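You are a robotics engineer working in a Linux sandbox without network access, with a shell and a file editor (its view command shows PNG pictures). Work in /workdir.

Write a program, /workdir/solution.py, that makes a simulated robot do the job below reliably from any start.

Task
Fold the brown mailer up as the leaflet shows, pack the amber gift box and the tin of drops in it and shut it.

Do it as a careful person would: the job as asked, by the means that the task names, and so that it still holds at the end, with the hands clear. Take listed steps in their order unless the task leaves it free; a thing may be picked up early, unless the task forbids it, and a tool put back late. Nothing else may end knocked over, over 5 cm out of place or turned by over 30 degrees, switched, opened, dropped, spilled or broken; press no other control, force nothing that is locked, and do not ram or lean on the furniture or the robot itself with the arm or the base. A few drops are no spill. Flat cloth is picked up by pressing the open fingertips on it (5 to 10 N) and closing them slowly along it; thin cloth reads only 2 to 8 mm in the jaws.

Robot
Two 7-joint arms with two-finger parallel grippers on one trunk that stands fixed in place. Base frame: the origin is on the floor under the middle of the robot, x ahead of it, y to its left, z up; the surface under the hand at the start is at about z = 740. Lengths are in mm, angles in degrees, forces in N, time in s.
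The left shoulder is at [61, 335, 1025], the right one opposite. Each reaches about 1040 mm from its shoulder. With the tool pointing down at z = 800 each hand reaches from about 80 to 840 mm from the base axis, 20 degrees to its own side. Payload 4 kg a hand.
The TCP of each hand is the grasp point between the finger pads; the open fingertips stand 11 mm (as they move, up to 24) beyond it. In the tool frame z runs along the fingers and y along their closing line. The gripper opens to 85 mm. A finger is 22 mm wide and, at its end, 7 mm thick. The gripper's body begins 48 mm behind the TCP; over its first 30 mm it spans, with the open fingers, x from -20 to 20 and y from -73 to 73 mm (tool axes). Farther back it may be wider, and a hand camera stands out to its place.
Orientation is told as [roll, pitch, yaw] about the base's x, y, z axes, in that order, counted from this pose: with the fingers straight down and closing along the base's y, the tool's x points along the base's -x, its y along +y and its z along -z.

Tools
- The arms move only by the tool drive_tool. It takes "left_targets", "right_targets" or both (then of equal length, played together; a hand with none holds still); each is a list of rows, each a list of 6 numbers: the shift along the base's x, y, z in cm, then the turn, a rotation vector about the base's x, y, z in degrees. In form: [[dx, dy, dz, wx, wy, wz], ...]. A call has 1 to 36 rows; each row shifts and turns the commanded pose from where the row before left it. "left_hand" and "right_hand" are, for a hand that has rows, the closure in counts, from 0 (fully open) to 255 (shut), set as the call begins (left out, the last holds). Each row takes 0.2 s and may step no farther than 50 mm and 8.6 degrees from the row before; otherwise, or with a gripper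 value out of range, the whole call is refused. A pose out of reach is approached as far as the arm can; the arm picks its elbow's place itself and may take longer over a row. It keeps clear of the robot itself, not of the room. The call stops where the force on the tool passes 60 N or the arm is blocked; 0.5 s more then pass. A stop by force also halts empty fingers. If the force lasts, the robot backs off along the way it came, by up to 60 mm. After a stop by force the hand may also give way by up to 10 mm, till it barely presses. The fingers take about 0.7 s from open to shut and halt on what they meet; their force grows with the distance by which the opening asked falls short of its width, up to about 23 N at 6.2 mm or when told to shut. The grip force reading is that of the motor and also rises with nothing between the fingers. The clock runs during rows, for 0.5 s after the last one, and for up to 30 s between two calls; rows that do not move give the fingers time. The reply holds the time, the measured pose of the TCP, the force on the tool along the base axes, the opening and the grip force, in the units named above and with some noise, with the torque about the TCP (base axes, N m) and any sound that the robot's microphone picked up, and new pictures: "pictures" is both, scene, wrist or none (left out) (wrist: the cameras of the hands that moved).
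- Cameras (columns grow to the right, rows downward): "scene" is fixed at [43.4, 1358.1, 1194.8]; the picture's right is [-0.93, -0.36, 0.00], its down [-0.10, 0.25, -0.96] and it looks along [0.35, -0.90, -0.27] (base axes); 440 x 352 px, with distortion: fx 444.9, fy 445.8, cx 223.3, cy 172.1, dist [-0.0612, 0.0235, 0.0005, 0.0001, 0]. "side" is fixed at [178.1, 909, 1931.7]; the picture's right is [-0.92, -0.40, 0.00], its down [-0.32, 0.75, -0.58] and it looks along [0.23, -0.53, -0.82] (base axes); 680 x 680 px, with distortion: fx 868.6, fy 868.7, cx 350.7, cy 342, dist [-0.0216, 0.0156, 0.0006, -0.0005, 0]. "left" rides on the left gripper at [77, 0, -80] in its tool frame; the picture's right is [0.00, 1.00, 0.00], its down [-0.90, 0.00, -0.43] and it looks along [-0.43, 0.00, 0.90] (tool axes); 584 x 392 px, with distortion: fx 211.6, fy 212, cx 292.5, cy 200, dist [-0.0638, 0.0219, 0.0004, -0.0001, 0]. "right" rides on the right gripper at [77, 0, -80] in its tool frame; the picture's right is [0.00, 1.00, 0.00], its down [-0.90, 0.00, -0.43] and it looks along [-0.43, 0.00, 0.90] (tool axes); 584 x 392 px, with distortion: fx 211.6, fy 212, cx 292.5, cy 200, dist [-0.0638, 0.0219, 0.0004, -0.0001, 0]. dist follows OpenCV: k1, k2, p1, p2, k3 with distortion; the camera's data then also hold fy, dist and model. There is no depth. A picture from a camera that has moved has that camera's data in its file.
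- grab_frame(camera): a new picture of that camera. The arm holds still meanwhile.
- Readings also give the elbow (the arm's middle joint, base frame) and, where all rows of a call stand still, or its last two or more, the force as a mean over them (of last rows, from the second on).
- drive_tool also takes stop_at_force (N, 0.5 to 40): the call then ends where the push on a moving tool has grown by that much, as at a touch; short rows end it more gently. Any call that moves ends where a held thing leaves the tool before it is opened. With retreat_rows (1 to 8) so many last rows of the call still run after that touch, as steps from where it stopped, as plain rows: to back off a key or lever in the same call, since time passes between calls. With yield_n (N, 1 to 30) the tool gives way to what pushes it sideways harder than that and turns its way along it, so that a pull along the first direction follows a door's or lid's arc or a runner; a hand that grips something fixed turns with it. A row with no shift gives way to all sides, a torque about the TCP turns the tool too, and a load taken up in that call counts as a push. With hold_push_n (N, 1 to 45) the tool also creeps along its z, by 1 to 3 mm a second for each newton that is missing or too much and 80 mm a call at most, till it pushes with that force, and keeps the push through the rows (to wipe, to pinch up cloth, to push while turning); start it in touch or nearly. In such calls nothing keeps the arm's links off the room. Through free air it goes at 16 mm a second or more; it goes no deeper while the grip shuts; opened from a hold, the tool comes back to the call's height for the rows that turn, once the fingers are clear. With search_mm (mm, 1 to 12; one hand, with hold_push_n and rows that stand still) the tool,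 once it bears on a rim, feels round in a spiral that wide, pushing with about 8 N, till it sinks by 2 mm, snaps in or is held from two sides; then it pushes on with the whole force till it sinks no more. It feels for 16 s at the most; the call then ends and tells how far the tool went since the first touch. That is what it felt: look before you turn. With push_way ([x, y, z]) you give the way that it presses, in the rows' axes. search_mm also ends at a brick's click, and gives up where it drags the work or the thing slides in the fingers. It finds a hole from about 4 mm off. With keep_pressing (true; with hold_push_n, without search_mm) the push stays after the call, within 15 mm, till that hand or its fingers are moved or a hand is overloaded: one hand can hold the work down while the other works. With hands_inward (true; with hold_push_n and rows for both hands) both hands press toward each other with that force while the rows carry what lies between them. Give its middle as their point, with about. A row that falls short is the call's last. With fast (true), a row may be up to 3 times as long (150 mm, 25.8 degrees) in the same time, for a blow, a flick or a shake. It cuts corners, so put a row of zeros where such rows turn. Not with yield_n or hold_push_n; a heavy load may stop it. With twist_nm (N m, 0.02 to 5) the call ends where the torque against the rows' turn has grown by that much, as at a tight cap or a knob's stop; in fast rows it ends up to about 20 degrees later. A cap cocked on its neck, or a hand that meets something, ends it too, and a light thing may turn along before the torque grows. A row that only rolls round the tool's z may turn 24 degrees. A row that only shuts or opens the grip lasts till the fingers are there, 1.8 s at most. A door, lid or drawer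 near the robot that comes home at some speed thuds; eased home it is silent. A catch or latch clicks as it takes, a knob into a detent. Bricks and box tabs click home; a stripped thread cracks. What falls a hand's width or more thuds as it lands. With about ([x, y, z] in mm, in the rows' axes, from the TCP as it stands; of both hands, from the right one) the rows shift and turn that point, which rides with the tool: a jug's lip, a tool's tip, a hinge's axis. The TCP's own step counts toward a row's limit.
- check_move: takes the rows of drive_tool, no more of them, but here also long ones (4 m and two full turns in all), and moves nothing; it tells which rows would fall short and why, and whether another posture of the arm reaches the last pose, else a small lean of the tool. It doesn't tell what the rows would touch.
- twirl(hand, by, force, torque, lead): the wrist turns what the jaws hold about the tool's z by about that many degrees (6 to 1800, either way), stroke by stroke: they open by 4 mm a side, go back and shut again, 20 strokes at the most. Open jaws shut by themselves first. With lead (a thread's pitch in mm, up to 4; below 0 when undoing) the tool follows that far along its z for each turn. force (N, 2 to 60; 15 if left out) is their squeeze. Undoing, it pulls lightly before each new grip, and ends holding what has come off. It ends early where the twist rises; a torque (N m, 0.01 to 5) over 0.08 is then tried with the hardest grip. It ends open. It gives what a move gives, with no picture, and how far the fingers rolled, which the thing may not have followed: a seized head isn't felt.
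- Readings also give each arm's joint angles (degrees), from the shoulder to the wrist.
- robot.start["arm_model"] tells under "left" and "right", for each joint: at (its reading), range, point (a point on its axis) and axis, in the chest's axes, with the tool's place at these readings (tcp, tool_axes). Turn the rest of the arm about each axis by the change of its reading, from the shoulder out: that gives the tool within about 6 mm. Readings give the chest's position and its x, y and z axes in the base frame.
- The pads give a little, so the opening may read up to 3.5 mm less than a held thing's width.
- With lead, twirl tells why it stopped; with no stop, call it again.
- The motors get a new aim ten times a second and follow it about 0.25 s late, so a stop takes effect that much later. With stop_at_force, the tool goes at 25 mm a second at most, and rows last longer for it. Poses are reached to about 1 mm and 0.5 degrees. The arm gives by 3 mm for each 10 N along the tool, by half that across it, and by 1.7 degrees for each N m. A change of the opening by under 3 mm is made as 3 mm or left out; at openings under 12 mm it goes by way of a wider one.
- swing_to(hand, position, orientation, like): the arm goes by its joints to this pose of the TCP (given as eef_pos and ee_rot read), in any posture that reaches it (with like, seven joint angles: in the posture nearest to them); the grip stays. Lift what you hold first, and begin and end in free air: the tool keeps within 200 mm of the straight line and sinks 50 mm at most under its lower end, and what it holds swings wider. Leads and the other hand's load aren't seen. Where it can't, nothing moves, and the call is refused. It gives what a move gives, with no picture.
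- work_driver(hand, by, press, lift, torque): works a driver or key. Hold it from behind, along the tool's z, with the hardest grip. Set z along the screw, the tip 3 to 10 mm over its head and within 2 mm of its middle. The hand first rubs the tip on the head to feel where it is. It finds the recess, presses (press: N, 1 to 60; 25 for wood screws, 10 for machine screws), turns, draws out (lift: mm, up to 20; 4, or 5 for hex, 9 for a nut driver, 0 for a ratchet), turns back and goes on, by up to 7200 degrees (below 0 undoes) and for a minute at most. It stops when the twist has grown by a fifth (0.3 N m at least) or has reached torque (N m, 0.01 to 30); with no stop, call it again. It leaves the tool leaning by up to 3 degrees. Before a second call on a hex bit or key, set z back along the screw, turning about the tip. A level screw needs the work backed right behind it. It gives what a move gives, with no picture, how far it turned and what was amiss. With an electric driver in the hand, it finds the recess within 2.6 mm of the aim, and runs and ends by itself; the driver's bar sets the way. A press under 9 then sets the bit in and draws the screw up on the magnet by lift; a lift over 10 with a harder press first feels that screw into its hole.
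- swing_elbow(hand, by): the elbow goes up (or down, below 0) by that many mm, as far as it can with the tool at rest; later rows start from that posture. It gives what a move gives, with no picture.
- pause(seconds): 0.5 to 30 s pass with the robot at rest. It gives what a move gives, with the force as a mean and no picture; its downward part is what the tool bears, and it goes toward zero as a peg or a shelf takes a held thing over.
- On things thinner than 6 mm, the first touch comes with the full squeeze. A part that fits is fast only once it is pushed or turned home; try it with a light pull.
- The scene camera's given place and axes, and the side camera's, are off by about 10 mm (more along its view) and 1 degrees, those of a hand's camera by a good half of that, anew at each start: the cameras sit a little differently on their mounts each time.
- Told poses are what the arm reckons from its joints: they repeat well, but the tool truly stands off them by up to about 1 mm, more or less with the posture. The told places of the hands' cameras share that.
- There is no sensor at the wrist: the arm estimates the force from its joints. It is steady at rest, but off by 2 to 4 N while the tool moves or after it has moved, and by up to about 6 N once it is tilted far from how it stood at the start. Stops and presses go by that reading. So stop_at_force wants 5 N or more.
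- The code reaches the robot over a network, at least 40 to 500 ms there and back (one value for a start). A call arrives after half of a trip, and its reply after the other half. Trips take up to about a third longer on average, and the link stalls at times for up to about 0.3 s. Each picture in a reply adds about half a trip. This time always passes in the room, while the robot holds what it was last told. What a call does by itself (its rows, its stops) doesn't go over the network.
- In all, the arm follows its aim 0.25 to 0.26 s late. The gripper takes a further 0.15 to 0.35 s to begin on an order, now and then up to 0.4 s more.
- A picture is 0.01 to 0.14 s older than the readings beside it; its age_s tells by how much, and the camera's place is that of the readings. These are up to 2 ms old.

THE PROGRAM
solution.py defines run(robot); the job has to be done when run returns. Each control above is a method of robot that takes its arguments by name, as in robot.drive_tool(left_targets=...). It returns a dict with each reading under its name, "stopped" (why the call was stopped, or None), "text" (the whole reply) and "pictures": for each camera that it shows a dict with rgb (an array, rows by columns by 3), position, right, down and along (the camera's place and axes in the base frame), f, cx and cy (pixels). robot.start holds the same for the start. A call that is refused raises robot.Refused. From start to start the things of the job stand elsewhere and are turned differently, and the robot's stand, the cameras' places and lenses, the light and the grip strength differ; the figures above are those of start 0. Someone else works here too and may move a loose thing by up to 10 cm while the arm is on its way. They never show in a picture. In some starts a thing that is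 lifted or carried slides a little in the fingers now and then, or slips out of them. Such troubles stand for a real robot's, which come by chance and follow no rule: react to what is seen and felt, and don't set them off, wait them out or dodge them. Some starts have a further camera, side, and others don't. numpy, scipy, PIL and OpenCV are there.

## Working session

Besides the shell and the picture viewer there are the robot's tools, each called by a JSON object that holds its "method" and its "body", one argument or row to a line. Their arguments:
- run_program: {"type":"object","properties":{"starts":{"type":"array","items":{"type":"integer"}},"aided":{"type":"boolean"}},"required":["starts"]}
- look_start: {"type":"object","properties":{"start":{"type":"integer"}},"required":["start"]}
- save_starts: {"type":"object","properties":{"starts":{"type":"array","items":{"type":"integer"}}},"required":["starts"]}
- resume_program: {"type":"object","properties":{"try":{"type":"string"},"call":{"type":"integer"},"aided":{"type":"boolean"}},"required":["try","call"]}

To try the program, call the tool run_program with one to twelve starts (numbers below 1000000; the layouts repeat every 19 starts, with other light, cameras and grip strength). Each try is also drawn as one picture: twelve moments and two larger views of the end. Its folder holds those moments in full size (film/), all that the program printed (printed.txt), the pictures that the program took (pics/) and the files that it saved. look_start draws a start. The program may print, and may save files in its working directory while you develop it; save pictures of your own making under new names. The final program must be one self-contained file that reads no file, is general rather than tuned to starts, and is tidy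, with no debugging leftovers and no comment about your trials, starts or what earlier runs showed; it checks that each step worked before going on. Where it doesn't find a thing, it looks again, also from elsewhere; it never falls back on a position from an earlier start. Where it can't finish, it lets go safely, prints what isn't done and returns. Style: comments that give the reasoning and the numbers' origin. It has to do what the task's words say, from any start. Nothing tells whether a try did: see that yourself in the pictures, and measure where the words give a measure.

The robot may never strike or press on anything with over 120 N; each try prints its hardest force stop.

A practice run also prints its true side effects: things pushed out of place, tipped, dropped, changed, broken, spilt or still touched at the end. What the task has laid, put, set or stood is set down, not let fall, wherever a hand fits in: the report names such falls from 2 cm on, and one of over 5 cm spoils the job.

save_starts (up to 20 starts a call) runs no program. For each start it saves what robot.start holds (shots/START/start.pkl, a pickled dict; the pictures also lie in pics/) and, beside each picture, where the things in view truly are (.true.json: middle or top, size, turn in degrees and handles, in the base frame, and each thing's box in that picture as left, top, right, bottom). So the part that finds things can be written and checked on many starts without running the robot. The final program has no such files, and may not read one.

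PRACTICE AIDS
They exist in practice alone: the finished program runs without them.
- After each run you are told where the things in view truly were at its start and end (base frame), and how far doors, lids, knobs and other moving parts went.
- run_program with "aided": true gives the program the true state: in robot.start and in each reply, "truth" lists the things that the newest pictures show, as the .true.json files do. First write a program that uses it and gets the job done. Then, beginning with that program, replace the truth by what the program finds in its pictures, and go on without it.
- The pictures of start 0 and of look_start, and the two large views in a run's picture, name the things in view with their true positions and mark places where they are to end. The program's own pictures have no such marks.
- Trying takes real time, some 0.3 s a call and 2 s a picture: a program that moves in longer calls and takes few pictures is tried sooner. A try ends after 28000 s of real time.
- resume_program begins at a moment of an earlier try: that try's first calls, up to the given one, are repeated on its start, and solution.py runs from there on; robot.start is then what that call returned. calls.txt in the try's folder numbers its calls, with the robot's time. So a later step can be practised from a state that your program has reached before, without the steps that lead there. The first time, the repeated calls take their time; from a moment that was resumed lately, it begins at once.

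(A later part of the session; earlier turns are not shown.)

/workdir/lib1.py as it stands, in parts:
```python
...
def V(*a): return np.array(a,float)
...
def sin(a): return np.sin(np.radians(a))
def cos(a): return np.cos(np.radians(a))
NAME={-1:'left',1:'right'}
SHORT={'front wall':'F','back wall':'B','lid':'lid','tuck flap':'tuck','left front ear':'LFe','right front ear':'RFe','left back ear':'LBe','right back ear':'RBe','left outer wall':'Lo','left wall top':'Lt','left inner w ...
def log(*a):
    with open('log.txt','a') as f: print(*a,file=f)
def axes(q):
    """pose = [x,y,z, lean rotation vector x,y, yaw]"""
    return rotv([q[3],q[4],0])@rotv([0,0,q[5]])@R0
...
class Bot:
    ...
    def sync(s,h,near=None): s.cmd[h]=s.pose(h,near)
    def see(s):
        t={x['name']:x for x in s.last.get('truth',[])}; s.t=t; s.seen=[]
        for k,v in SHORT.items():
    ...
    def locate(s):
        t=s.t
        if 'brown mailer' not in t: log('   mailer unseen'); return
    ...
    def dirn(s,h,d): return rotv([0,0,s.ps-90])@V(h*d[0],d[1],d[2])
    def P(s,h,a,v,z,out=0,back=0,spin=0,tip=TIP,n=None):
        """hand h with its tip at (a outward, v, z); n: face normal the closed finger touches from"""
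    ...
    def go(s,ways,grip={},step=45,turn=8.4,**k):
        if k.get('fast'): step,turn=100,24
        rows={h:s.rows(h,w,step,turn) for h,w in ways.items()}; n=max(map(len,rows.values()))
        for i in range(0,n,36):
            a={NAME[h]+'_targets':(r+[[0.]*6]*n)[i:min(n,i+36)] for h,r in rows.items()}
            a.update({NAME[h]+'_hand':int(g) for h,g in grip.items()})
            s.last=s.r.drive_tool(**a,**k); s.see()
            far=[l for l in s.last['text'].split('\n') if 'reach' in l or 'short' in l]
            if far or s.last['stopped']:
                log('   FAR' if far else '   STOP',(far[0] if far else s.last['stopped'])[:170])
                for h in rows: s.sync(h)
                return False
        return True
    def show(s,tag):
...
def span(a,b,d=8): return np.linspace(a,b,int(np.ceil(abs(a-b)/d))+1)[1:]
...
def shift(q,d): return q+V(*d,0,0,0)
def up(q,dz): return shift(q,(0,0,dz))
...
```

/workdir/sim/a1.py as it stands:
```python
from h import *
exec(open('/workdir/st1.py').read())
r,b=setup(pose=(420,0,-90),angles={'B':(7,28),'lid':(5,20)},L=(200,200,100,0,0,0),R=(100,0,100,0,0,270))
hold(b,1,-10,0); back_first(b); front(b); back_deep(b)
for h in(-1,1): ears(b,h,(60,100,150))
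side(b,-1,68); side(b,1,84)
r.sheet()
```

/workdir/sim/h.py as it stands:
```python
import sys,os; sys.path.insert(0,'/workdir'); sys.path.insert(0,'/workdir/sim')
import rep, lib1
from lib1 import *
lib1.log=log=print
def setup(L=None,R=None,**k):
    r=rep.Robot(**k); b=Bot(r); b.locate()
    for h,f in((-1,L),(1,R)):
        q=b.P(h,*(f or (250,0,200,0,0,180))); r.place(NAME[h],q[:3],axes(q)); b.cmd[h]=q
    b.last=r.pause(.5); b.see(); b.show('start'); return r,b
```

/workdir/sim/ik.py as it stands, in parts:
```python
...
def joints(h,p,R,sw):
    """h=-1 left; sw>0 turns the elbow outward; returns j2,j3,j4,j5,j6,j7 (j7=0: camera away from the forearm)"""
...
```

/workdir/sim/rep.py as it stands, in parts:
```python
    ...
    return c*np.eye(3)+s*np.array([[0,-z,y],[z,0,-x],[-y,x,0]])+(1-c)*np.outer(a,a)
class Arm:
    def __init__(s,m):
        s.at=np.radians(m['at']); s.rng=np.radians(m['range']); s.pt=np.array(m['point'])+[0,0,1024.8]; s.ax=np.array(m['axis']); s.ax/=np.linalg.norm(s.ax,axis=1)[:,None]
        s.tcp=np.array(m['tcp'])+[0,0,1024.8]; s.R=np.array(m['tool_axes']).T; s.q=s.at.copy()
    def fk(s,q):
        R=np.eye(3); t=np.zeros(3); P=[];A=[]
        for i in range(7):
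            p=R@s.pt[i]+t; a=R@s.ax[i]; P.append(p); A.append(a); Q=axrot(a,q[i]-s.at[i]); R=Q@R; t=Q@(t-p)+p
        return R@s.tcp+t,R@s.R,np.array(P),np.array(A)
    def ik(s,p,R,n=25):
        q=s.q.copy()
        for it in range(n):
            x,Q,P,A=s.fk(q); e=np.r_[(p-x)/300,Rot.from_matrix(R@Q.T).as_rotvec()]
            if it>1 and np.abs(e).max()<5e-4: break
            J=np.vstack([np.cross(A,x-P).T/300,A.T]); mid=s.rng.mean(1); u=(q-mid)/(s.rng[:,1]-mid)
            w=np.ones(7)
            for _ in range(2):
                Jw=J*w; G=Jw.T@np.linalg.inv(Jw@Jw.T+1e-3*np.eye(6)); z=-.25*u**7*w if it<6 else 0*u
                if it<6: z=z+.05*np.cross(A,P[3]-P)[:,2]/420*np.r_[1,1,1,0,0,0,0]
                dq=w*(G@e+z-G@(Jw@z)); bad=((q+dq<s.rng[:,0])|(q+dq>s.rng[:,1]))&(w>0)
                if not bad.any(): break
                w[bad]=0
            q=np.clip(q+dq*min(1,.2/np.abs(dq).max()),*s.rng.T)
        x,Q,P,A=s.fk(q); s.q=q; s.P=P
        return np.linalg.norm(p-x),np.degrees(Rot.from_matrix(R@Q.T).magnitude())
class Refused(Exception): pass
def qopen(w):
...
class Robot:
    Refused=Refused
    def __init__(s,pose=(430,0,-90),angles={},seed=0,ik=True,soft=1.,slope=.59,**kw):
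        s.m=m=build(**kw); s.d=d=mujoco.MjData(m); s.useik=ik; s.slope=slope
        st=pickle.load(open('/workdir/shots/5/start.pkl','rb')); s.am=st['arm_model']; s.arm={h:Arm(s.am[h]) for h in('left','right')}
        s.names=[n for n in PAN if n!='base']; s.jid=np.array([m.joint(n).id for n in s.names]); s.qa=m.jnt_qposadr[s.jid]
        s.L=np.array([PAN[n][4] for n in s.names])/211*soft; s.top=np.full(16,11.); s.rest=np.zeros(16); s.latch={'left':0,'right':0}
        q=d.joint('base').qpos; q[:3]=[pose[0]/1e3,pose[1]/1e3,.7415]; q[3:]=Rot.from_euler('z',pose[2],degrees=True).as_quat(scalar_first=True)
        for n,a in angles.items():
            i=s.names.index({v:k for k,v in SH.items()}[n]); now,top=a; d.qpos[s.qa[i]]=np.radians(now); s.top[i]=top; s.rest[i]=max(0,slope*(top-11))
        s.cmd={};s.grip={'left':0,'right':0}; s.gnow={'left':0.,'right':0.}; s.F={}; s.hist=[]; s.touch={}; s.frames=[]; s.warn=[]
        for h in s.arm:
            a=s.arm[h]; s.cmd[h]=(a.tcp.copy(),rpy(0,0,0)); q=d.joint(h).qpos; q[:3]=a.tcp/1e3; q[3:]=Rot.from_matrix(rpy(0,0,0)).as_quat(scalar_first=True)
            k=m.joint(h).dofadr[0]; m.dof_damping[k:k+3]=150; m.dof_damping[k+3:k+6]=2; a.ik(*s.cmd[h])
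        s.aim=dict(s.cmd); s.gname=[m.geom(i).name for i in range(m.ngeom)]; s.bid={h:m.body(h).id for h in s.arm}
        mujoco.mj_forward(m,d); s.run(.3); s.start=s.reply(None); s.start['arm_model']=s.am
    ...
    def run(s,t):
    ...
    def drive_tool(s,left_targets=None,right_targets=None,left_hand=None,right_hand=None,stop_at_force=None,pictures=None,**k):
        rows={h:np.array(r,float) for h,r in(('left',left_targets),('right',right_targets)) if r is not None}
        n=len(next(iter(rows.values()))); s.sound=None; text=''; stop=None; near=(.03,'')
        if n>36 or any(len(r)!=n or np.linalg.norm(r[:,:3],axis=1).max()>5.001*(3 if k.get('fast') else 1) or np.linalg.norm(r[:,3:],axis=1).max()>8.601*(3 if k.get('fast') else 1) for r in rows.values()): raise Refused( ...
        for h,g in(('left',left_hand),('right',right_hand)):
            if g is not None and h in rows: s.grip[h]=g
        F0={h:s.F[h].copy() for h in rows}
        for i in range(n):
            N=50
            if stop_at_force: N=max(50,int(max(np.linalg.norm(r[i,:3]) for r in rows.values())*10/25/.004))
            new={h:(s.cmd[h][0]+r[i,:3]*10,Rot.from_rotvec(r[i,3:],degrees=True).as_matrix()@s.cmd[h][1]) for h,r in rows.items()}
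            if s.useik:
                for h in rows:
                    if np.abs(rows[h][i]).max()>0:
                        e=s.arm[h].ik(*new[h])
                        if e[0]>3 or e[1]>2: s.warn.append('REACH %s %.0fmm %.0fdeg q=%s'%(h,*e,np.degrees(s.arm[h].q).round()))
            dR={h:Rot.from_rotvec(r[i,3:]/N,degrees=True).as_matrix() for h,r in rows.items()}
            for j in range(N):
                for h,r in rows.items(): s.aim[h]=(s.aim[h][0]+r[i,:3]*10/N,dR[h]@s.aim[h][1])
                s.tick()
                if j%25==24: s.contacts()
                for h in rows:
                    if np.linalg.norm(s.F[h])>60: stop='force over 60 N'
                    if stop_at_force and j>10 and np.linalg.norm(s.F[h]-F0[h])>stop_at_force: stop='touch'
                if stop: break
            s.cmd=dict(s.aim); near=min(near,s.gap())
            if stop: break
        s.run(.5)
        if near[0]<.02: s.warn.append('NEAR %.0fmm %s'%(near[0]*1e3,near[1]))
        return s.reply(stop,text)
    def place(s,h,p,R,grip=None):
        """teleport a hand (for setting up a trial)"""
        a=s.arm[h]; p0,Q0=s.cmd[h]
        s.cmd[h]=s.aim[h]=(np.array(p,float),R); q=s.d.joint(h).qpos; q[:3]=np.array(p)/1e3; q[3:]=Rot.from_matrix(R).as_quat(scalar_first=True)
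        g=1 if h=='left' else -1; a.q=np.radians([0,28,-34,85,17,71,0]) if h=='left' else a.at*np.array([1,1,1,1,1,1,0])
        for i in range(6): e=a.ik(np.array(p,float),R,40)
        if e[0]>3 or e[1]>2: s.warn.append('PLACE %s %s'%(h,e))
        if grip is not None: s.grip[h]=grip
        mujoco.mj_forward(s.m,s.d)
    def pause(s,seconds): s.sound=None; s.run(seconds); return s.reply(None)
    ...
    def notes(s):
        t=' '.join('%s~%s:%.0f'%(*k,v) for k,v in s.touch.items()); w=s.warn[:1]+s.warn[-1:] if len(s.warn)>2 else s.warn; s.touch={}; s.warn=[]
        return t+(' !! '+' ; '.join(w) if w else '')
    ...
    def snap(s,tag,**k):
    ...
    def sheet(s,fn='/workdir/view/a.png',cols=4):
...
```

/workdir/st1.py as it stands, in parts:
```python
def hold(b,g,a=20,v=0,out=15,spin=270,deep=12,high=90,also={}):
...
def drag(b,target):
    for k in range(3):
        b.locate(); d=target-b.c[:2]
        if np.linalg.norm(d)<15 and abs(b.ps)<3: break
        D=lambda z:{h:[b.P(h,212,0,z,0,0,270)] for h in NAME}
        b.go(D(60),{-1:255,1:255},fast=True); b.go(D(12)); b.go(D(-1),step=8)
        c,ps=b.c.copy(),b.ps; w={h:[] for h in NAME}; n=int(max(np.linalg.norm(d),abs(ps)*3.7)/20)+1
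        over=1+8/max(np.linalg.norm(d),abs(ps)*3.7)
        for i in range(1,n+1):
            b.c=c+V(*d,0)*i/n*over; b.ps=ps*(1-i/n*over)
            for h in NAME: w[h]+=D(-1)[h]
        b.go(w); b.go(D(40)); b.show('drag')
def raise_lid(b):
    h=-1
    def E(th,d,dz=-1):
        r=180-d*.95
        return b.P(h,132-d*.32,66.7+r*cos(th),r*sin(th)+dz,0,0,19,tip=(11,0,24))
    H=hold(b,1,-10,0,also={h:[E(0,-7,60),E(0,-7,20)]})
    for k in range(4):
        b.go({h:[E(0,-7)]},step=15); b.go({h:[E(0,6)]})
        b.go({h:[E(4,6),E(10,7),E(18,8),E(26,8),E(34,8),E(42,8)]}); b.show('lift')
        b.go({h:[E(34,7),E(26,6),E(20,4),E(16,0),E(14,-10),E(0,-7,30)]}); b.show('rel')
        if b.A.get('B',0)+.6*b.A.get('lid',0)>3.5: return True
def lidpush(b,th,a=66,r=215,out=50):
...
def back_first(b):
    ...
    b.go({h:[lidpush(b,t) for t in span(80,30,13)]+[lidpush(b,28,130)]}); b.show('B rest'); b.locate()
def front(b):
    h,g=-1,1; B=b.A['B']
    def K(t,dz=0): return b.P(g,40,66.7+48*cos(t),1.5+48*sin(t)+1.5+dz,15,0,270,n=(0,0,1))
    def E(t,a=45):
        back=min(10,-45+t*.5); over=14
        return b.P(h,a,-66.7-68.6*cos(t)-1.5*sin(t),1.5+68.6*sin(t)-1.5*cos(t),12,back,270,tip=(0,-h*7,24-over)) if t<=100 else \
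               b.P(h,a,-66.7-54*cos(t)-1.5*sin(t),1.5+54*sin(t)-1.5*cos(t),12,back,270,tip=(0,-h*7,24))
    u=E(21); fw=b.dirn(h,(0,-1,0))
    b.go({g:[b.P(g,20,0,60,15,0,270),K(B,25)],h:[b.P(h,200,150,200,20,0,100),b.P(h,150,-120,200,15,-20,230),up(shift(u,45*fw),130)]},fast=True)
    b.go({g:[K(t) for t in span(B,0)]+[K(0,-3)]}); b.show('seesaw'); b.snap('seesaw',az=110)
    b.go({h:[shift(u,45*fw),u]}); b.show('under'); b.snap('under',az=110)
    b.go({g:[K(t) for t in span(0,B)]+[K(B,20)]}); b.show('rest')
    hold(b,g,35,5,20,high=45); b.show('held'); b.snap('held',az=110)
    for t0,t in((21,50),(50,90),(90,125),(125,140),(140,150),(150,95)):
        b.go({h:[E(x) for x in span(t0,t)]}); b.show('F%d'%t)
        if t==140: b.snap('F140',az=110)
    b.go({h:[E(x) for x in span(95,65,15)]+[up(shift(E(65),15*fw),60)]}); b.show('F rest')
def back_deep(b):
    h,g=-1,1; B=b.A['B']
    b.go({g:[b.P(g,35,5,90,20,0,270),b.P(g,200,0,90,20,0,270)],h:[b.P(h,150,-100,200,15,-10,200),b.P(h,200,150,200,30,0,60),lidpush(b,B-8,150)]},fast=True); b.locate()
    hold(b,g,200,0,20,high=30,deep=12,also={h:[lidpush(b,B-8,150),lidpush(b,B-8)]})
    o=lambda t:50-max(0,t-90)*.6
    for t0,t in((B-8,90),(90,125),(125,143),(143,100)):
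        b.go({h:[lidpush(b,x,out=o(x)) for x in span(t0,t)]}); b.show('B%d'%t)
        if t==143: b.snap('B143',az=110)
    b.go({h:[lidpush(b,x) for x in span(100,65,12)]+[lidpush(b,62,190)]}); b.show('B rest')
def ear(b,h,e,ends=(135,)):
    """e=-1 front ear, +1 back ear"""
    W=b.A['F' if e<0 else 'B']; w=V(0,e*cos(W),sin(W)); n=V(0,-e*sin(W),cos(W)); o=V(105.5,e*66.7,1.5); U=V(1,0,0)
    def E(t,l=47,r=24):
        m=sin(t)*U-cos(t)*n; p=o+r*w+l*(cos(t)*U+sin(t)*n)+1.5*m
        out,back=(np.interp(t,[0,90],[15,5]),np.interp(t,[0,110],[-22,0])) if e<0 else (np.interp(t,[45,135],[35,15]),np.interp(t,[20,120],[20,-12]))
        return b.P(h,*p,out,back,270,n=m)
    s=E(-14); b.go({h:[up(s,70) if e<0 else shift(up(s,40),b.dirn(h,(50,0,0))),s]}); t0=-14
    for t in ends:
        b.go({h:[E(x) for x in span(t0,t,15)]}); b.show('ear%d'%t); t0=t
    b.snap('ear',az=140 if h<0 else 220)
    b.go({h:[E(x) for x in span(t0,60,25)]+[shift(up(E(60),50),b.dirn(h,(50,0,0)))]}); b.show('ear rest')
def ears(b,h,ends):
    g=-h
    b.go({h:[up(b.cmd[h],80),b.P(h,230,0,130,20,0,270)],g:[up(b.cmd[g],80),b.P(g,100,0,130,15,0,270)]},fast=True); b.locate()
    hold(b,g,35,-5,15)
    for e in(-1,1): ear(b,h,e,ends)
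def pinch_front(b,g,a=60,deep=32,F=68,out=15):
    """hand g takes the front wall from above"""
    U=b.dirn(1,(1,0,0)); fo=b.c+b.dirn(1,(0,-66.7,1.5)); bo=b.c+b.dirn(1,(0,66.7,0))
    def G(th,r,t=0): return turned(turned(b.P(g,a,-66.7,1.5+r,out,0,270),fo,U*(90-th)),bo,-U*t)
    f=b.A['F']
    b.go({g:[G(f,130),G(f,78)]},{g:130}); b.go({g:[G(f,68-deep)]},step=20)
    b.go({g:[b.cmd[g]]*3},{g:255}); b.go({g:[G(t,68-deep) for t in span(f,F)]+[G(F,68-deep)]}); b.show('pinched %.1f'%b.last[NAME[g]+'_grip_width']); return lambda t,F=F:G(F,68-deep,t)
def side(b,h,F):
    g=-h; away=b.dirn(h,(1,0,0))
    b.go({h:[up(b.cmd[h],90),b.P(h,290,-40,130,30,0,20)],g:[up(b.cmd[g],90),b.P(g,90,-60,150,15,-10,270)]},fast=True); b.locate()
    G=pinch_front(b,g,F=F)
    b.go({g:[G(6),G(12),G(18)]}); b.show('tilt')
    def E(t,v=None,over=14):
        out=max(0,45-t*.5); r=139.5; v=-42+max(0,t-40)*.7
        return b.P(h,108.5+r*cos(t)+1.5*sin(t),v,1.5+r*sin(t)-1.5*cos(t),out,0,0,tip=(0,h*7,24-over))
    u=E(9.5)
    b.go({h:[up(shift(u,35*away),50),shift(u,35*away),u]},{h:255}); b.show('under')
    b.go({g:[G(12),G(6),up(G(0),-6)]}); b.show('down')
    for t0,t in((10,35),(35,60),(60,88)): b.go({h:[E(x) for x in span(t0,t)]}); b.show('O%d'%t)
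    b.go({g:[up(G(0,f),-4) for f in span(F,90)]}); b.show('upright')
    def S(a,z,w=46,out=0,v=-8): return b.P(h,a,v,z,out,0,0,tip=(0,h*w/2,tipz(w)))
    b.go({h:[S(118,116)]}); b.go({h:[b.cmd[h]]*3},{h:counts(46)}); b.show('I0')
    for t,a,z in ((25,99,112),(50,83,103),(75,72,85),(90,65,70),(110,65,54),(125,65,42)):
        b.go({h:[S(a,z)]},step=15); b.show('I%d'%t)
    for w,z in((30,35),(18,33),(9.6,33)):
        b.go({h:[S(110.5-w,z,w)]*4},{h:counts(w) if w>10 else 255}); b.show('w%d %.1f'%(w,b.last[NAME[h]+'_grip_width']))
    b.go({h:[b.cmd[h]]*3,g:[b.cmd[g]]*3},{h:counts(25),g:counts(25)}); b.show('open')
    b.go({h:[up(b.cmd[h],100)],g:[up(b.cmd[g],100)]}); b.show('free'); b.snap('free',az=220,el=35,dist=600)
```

```bash
cd /workdir/sim; python3 - <<'E'
s=open('rep.py').read()
i=s.index("class Arm:"); j=s.index("class Refused")
s=s[:i]+'''from ik import joints
SW=np.arange(-20,71,10.)
class Arm:
    def __init__(s,m,h): s.tcp=np.array(m['tcp'])+[0,0,1024.8]; s.h=h; s.j7=None; s.q=np.zeros(7)
    def ik(s,p,R):
        J,d,E=joints(s.h,p,R,SW); j7=J[:,5]%360-180
        s.j7=j7 if s.j7 is None else s.j7+(j7-s.j7+180)%360-180
        m=np.min([142-J[:,2],114-J[:,4],J[:,4]-18,170-abs(J[:,3]),170-abs(s.j7),122-J[:,0]],axis=0); k=np.argmax(np.minimum(m,10)-abs(SW-20)*.01)
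        if d>728: return 'far %.0f'%d
        if m[k]<0 or (m>0).sum()<3: return 'sw%d(%d) j4=%.0f j5=%.0f j6=%.0f j7=%.0f'%(SW[k],(m>0).sum(),*J[k,2:5],s.j7[k])
'''+s[j:]
s=s.replace("Arm(s.am[h])","Arm(s.am[h],-1 if h=='left' else 1)")
s=s.replace("if e[0]>3 or e[1]>2: s.warn.append('REACH %s %.0fmm %.0fdeg q=%s'%(h,*e,np.degrees(s.arm[h].q).round()))","if e: s.warn.append('IK %s %s'%(h[0],e))")
i=s.index("        g=1 if h=='left' else -1; a.q="); j=s.index("        if grip is not None")
s=s[:i]+"        a.j7=None; a.ik(np.array(p,float),R)\n"+s[j:]
s=s.replace("        s.run(.5)\n","        s.run(.5)\n        if stop and stop!='touch' and s.strict: print(s.notes()); s.snap('STOP'); s.sheet(); raise SystemExit(stop)\n").replace("    Refused=Refused\n","    Refused=Refused; strict=True; mute=()\n")
s=s.replace("for k,v in s.touch.items())","for k,v in s.touch.items() if not(k[1] in('base','Ri') and 'pad' in k[0] or k[0]=='F' and 'pad' in k[1] and v>15))").replace("w=s.warn[:1]+s.warn[-1:] if len(s.warn)>2 else s.warn","w=[s.warn[len(s.warn)//2]+' x%d'%len(s.warn)] if s.warn else []")
open('rep.py','w').write(s)
s=open('h.py').read().replace("axes(q)); b.cmd","axes(q),255); b.cmd").replace("pause(.5)","pause(1)")
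open('h.py','w').write(s)
s=open('../st1.py').read()
s=s.replace("def E(t,a=45):\n        back=min(10,-45+t*.5); over=14","def E(t,a=28):\n        back=min(10,-45+t*.5); over=14; out=np.interp(t,[30,90],[0,18])").replace("1.5*cos(t),12,back,270","1.5*cos(t),out,back,270")
s=s.replace("hold(b,g,35,5,20,high=45)","hold(b,g,55,5,20,high=45)").replace("b.P(g,40,66.7+48","b.P(g,55,66.7+48").replace("b.P(g,35,5,90,20,0,270)","b.P(g,55,5,90,20,0,270)")
open('../st1.py','w').write(s)
E
python3 a1.py | cut -c1-200
```

```text
start [1] 420,-0,742 -90.0 t0 B=8 lid=4 | L -0,0,-0 R -0,-0,-0  
under [7] 419,-0,741 -90.9 t0  | L 1,5,0 R -1,-2,34  L:followm~tuck:6 !! IK l sw-20(1) j4=58 j5=-75 j6=77 j7=-142 x6
B80 [10] 420,-1,741 -91.8 t0 B=70 lid=14 tuck=2 | L 1,4,0 R -0,-2,34  L:followm~tuck:6 L:padm~tuck:3 !! IK l sw-20(2) j4=59 j5=-74 j6=78 j7=-147 x4
B rest [12] 419,-1,741 -92.1 t0 B=30 lid=5 tuck=-0 | L 0,0,-0 R -0,-2,34  L:padm~tuck:3 L:followm~tuck:13 !! IK l sw-20(2) j4=61 j5=-72 j6=80 j7=-145 x3
seesaw [17] 429,-2,775 -92.1 t30  | L -0,0,-0 R -0,-0,10  B~R:padp:5 B~R:padm:5 !! IK l sw-10(0) j4=131 j5=45 j6=37 j7=-213 x2
under [19] 429,-2,775 -92.1 t30  | L 0,-0,0 R -0,-0,10  B~R:padp:5 B~R:padm:5 !! IK l sw-10(0) j4=136 j5=86 j6=25 j7=-265 x4
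rest [20] 429,-2,775 -92.1 t30  | L -0,0,-0 R 0,0,0  
held [23] 422,-1,741 -93.2 t0 F=14 | L -4,1,-5 R 0,-2,33  F~L:padp:10
F50 [24] 422,-1,741 -93.3 t0 F=43 | L -6,1,-1 R 1,-2,33  F~L:padp:7 !! IK l sw-10(0) j4=134 j5=87 j6=10 j7=-242 x4
F90 [25] 422,-1,741 -93.3 t0 F=84 | L -4,0,1 R 1,-1,33  F~L:padp:6 !! IK l sw-10(0) j4=128 j5=-56 j6=17 j7=-79 x4
F125 [27] 423,-1,741 -93.4 t0 F=114 | L -9,-0,7 R 3,-1,33  F~L:padp:12 F~R:couplerp:6
F140 [28] 424,-1,741 -94.0 t0 F=121 | L -16,1,18 R 8,-1,33  F~R:couplerp:21
F150 [29] 425,-1,741 -94.6 t0 F=128 | L -18,2,23 R 13,-2,33  F~R:couplerp:27 LFe~base:11 RFe~base:11 LFe~Lo:7 RFe~Ro:7
F95 [31] 425,-1,741 -94.8 t0 F=89 | L -1,1,-0 R 7,-1,33  LFe~base:13 RFe~base:13 F~R:couplerp:25 LFe~Lo:8 RFe~Ro:8
F rest [32] 424,-1,741 -94.9 t0 F=69 | L -0,-0,-0 R 5,-1,32  F~L:padp:1 !! IK l sw-10(0) j4=131 j5=-51 j6=9 j7=-89 x5
B90 [40] 422,-1,749 -94.8 t3 B=80 lid=13 | L 1,0,-0 R -0,-1,32  L:couplerm~tuck:1 L:followm~tuck:1 L:padm~tuck:1 L:padp~tuck:1 !! IK l sw-20(1) j4=49 j5=-72 j6=81 j7=-151 x7
B125 [41] 420,-0,742 -94.2 t0 B=114 | L 1,-0,1 R -0,-0,32  L:padp~tuck:2
B143 [43] 419,-0,742 -94.0 t0 B=129 lid=17 LBe=-1 RBe=-1 | L 1,-1,1 R -0,-0,32  L:padp~tuck:2 LBe~base:18 RBe~base:18 LBe~Lo:10 RBe~Ro:10
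B100 [44] 419,-0,742 -93.9 t0 B=92 lid=8 LBe=0 RBe=0 | L 0,-0,0 R -0,-0,32  LBe~base:12 RBe~base:12 L:padp~tuck:2 LBe~Lo:8 RBe~Ro:8
B rest [46] 419,-0,742 -93.9 t0 B=67 lid=5 | L 0,0,-0 R -0,-0,32  L:padp~tuck:1 L:followm~tuck:3 L:knucklem~tuck:6 !! IK l sw-20(2) j4=69 j5=-65 j6=91 j7=-141 x2
L:padp~LFe:52 L:padm~LFe:13 !! IK l sw10(0) j4=151 j5=149 j6=14 j7=91 x5force over 60 N
```

```bash
cd /workdir; python3 - <<'E'
s=open('st1.py').read()
i=s.index("def front(b):"); j=s.index("def back_deep(b):")
s=s[:i]+'''def front(b):
    h,g=-1,1; b.locate(); B=b.A['B']+.7*b.A['lid']
    def K(t): return b.P(g,45,66.7+205*cos(t)-1.5*sin(t),1.5+205*sin(t)+1.5*cos(t),10,0,0,tip=(-11,0,24))
    def E(t,a=42):
        back=min(10,-50+t*.55); over=14; out=np.interp(t,[60,110],[0,15])
        return b.P(h,a,-66.7-68.6*cos(t)-1.5*sin(t),1.5+68.6*sin(t)-1.5*cos(t),out,back,180,tip=(11,0,24-over)) if t<=100 else \\
               b.P(h,a,-66.7-54*cos(t)-1.5*sin(t),1.5+54*sin(t)-1.5*cos(t),out,back,180,tip=(11,0,24))
    u=E(24); fw=b.dirn(h,(0,-1,0))
    b.go({g:[b.P(g,230,0,200,10,0,0),K(B+12)],h:[b.P(h,100,-60,120,0,0,180),up(shift(u,45*fw),30)]},fast=True)
    b.go({g:[K(t) for t in span(B+12,B-24)]}); b.show('seesaw'); b.snap('seesaw',az=110)
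    b.go({h:[shift(u,45*fw),u]}); b.show('under'); b.snap('under',az=110)
    b.go({g:[K(t) for t in span(B-24,B+14)]}); b.show('rest')
    hold(b,g,70,5,20,0,high=60); b.show('held'); b.snap('held',az=110)
    for t0,t in((24,50),(50,90),(90,125),(125,140),(140,150),(150,95)):
        b.go({h:[E(x) for x in span(t0,t)]}); b.show('F%d'%t)
        if t==140: b.snap('F140',az=110)
    b.go({h:[E(x) for x in span(95,68,15)]+[up(shift(E(68),15*fw),60)]}); b.show('F rest')
'''+s[j:]
s=s.replace("b.go({g:[b.P(g,55,5,90,20,0,270),b.P(g,200,0,90,20,0,270)],h:[b.P(h,150,-100,200,15,-10,200),b.P(h,200,150,200,30,0,60),lidpush(b,B-8,150)]},fast=True); b.locate()","b.go({g:[up(b.cmd[g],40),b.P(g,200,0,40,12,0,0)]},fast=True); b.locate()")
s=s.replace("hold(b,g,200,0,20,high=30","hold(b,g,205,0,14,0,high=30").replace("H=hold(b,1,-10,0,also","H=hold(b,1,-10,0,12,0,also")
s=s.replace("b.P(h,212,0,z,0,0,270)","b.P(h,212,0,z,0,0,40)")
s=s.replace("[lidpush(b,62,190)]}); b.show('B rest')","[lidpush(b,62,190),b.P(h,260,100,150,15,0,20)],g:[b.cmd[g]]*4+[up(b.cmd[g],60)]}); b.show('B rest')")
s=s.replace("(np.interp(t,[0,90],[15,5]),np.interp(t,[0,110],[-22,0]))","(np.interp(t,[0,90],[5,10]),0)")
s=s.replace("s=E(-14); b.go","s=E(-14 if e>0 else -26); b.go").replace("hold(b,g,35,-5,15)","hold(b,g,45,-5,15,0)").replace("b.P(g,100,0,130,15,0,270)]},fast=True); b.locate()\n    hold","b.P(g,100,-10,130,15,0,0)]},fast=True); b.locate()\n    hold")
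s=s.replace("def pinch_front(b,g,a=60,deep=32,F=68,out=15)","def pinch_front(b,g,a=72,deep=32,F=68,out=6)").replace("b.P(g,90,-60,150,15,-10,270)","b.P(g,120,-80,150,6,0,270)")
open('st1.py','w').write(s)
E
cd sim; cat > a1.py <<'E'
from h import *
exec(open('/workdir/st1.py').read())
r,b=setup(pose=(360,0,-90),angles={'B':(7,28),'lid':(5,20)},L=(200,200,100,0,0,0),R=(100,0,100,0,0,0))
hold(b,1,-10,0,12,0); back_first(b); back_deep(b); drag(b,V(490,0)); front(b)
for h in(-1,1): ears(b,h,(150,))
b.show=lambda t,f=b.show:f(t) if t[0] not in 'Iw' else None
side(b,-1,72); side(b,1,84)
r.sheet()
E
python3 a1.py | cut -c1-200
```

```text
start [1] 360,-0,742 -90.0 t0 B=8 lid=4 | L -0,0,-0 R -0,0,-0  
under [7] 359,-1,741 -90.9 t0  | L 1,5,0 R -1,-2,34  L:followm~tuck:7 !! IK l sw-20(2) j4=76 j5=-77 j6=74 j7=-131 x6
B80 [10] 360,-1,741 -91.8 t0 B=70 lid=14 tuck=2 | L 1,4,0 R -0,-2,34  L:followm~tuck:6 L:padm~tuck:2 !! IK l sw-20(2) j4=75 j5=-78 j6=74 j7=-135 x3
B rest [12] 359,-2,741 -92.1 t0 B=30 lid=5 tuck=-0 | L 0,0,-0 R -0,-2,34  L:padm~tuck:2 L:followm~tuck:12 !! IK l sw-20(2) j4=77 j5=-73 j6=79 j7=-134 x2
B90 [18] 357,-2,749 -92.0 t3 B=80 lid=13 Ri=1 | L 1,0,-1 R -0,-0,33  L:couplerm~tuck:1 L:followm~tuck:1 L:padm~tuck:1 L:padp~tuck:1 !! IK l sw-20(2) j4=74 j5=-74 j6=78 j7=-135 x3
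B125 [19] 355,-1,742 -91.4 t0 B=114 | L 1,-0,0 R -0,-0,33  L:padp~tuck:2
B143 [21] 354,-1,742 -91.2 t0 B=129 lid=17 LBe=-1 RBe=-1 | L 1,-1,1 R -0,-0,33  L:padp~tuck:2 LBe~base:18 RBe~base:18 LBe~Lo:10 RBe~Ro:10
B100 [22] 354,-1,742 -91.2 t0 B=92 lid=8 LBe=0 RBe=0 | L 0,0,0 R -0,-0,33  LBe~base:13 RBe~base:13 L:padp~tuck:2 LBe~Lo:8 RBe~Ro:8
B rest [26] 354,-3,741 -91.6 t0 B=67 lid=5 Ri=-0 | L -0,0,-0 R -0,-0,0  L:padp~tuck:1 L:followm~tuck:1 L:knucklem~tuck:4 !! IK l sw-20(2) j4=90 j5=-65 j6=87 j7=-131 x1
drag [31] 490,-0,741 -90.0 t0  | L 0,0,-0 R 0,-0,-0  L:padp~Li:13 L:padm~Li:15
seesaw [35] 493,-0,763 -89.9 t19 B=62 | L 0,0,0 R -0,0,0  R:padm~tuck:0
under [36] 491,-0,764 -89.8 t19  | L 0,-0,0 R -0,0,0  
rest [37] 488,-0,753 -89.9 t10 B=65 | L -0,0,-0 R -0,0,0  F~L:padm:0
held [40] 490,0,741 -91.7 t0 F=19 B=67 | L -4,2,-5 R 1,-1,33  F~L:padp:6 F~L:padm:1 RBe~Ro:2
F50 [41] 491,0,741 -91.9 t0 F=45 | L -6,1,-1 R 1,-1,33  F~L:padp:6
F90 [43] 491,0,741 -92.0 t0 F=85 | L -4,-0,1 R 1,-0,33  F~L:padp:5
F125 [44] 492,0,741 -92.2 t0 F=119 | L -4,-1,4 R 1,-0,33  F~L:padp:5 F~L:padm:6
F140 [45] 492,0,741 -92.2 t0 F=131 LFe=-3 RFe=-3 | L -8,-1,10 R 1,-0,33  F~L:padm:13 LFe~base:42 RFe~base:42 LFe~Lo:16 RFe~Ro:16
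F150 [46] 492,0,741 -92.4 t0 F=135 LFe=-6 RFe=-6 | L -13,0,20 R 2,-0,33  LFe~base:88 RFe~base:88 LFe~Lo:31 RFe~Ro:31
F95 [48] 493,0,741 -92.6 t0 F=91 LFe=0 RFe=0 | L -1,1,-0 R 1,-0,33  LFe~base:82 RFe~base:82 LFe~Lo:27 RFe~Ro:27 F~L:padp:2
F rest [50] 493,0,741 -92.6 t0 F=73 | L -0,-0,-0 R 1,-0,33  F~L:padp:1
ear150 [58] 492,-0,741 -92.1 t0 F=70 LFe=136 | L 8,13,10 R -1,-2,34  L:followp~LFe:12 L:padp~LFe:3 L:padm~LFe:18
ear rest [60] 492,-0,741 -92.1 t0 F=73 LFe=74 | L 0,0,-0 R -1,-1,34  L:padm~LFe:4
ear150 [64] 500,-9,741 -98.1 t0 B=64 LBe=126 Lw=20 | L -1,1,1 R 5,-9,35  L:padm~LBe:3 L:driverp~Lw:23 RFe~Ro:5 RBe~Ro:13 L:padp~LBe:3
ear rest [66] 500,-8,741 -98.2 t0 B=67 LBe=68 | L -0,0,-0 R 2,-5,35  L:padp~LBe:2
ear150 [77] 499,-7,741 -98.5 t0 F=69 RFe=136 | L -1,2,34 R 5,-14,10  R:followm~RFe:11 R:padm~RFe:3 R:padp~RFe:19
ear rest [78] 499,-8,741 -98.5 t0 F=73 RFe=74 | L -0,1,34 R -0,-0,-0  R:padp~RFe:4
ear150 [83] 508,-2,741 -93.4 t0 RBe=130 | L 6,6,35 R -1,-1,1  R:padp~RBe:3 R:driverm~Rw:20 R:padm~RBe:2 !! IK r sw-20(2) j4=115 j5=78 j6=31 j7=48 x1
ear rest [85] 508,-3,741 -93.4 t0 RBe=70 | L 3,3,35 R -0,-0,-0  R:padm~RBe:2 R:padp~RBe:0 !! IK r sw-20(2) j4=113 j5=73 j6=29 j7=54 x1
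pinched 2.8 [91] 508,-3,741 -93.4 t0 F=72 | L 0,-0,0 R 0,0,0   !! IK r sw-20(0) j4=123 j5=51 j6=16 j7=85 x5
tilt [92] 511,-3,762 -93.4 t18 B=64 | L 0,-0,0 R -0,-0,-0  
under [94] 511,-3,762 -93.4 t18  | L -0,-0,0 R -0,-0,-0   !! IK l sw-20(2) j4=103 j5=-60 j6=71 j7=-110 x3
down [95] 510,-3,741 -93.6 t0 B=67 Lo=6 Lt=3 Li=3 | L -0,1,-1 R 2,-0,12  L:padm~Li:1 !! IK r sw-20(0) j4=124 j5=66 j6=13 j7=71 x1
O35 [96] 509,-4,741 -93.7 t0 Lo=29 Lt=5 Li=5 | L -0,3,-0 R -0,-1,10  L:padm~Li:3
O60 [97] 508,-4,741 -94.0 t0 B=65 LFe=76 LBe=72 Lo=55 | L -1,2,-0 R 0,-1,7  L:padm~Li:3 LBe~Lo:0
O88 [99] 508,-5,741 -93.9 t0 LFe=88 LBe=87 Lo=83 Lt=4 Li=3 | L -0,2,0 R 0,-1,5  L:padm~Li:3 LFe~Lo:0 LBe~Lo:1
upright [100] 508,-4,742 -93.5 t0 F=90 LFe=90 | L 0,2,0 R 0,-2,0  LFe~Lo:1 LBe~Lo:1 L:padm~Li:2 !! IK r sw-20(1) j4=119 j5=50 j6=22 j7=84 x1
LFe~Lo:32 LBe~Lo:1 L:padm~Li:55 LBe~Lt:1 LBe~Li:121force over 60 N
```

```bash
cd /workdir; python3 - <<'E'
s=open('st1.py').read()
s=s.replace("(np.interp(t,[45,135],[35,15]),np.interp(t,[20,120],[20,-12]))","(np.interp(t,[110,160],[40,30]),np.interp(t,[10,100],[20,-15]))")
s+='''def home(b):
    todo=[-1,1]
    for k in range(4):
        if not todo: break
        h=todo.pop(0)
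        try: b.last=b.r.swing_to(hand=NAME[h],position=[480,-h*210,980],orientation=[0,0,-h*20],like=[-5,30,-34,85,17,71,128]); b.sync(h,-h*20); b.see()
        except b.r.Refused as e: log('refused',str(e)[:200]); todo.append(h)
    b.show('home')
'''
open('st1.py','w').write(s)
s=open('lib1.py').read()
s=s.replace("            far=[l for","            if 'left_elbow' in s.last: print(round(s.last['time_s'],1),*[np.round(s.last[n+k]).astype(int).tolist() for n in NAME.values() for k in('_joint angles','_elbow','_eef_pos','_ee_rot')],sep='|',file=open('jl.txt','a'))\n            far=[l for")
open('lib1.py','w').write(s)
E
cd sim; python3 a1.py | cut -c1-200 | grep ear; cd ..
cat > mk <<'E'
#!/bin/bash
# mk stagefiles... < main
(cd /workdir; cat lib1.py "$@"; cat) > /workdir/solution.py; python3 -m py_compile /workdir/solution.py
E
chmod +x mk; ./mk st1.py <<'E'
def run(robot):
    t0=time.time(); b=Bot(robot)
    for k in SHORT.values(): b.A.setdefault(k,0)
    try:
        home(b); drag(b,V(410,0)); b.locate()
        if not raise_lid(b): return
        back_first(b); back_deep(b); drag(b,V(500,0))
        if b.A['B']>85 or b.A['B']<55: b.A['B']=68
        front(b)
        b.go({-1:[b.cmd[-1]]},pictures='both')
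        ears(b,-1,(90,130,150,175)); ears(b,1,(150,))
        b.go({-1:[b.cmd[-1]]},pictures='both')
        side(b,-1,72)
        b.go({-1:[b.cmd[-1]],1:[b.cmd[1]]},pictures='both')
    except Exception as e:
        import traceback; log(traceback.format_exc()[-600:])
    log('real',time.time()-t0,'sim',b.last['time_s'])
E
```

```text
ear150 [58] 492,-0,741 -92.1 t0 F=70 LFe=136 | L 8,13,10 R -1,-2,34  L:followp~LFe:12 L:padp~LFe:3 L:padm~LFe:18
ear rest [60] 492,-0,741 -92.1 t0 F=73 LFe=74 | L 0,0,-0 R -1,-1,34  L:padm~LFe:4
ear150 [64] 493,-2,741 -92.9 t0 B=61 LBe=136 | L -6,16,13 R 1,-3,34  L:padm~LBe:3 L:padp~LBe:23
ear rest [66] 493,-2,741 -92.9 t0 B=67 LBe=74 | L -0,0,-0 R 1,-2,34  L:padp~LBe:4 L:padm~LBe:0
ear150 [77] 492,-1,741 -93.2 t0 F=69 RFe=136 | L -1,2,34 R 7,-13,10  R:followm~RFe:13 R:padm~RFe:3 R:padp~RFe:19
ear rest [78] 492,-1,741 -93.3 t0 F=73 RFe=74 | L -0,1,34 R -0,-0,-0  R:padp~RFe:4
ear150 [83] 494,1,741 -92.2 t0 B=63 RBe=136 | L 2,3,34 R -7,-14,12  R:padp~RBe:3 R:padm~RBe:22
ear rest [85] 494,0,741 -92.1 t0 B=67 RBe=74 | L 1,2,34 R -0,-0,-0  R:padm~RBe:2 R:padp~RBe:1
```

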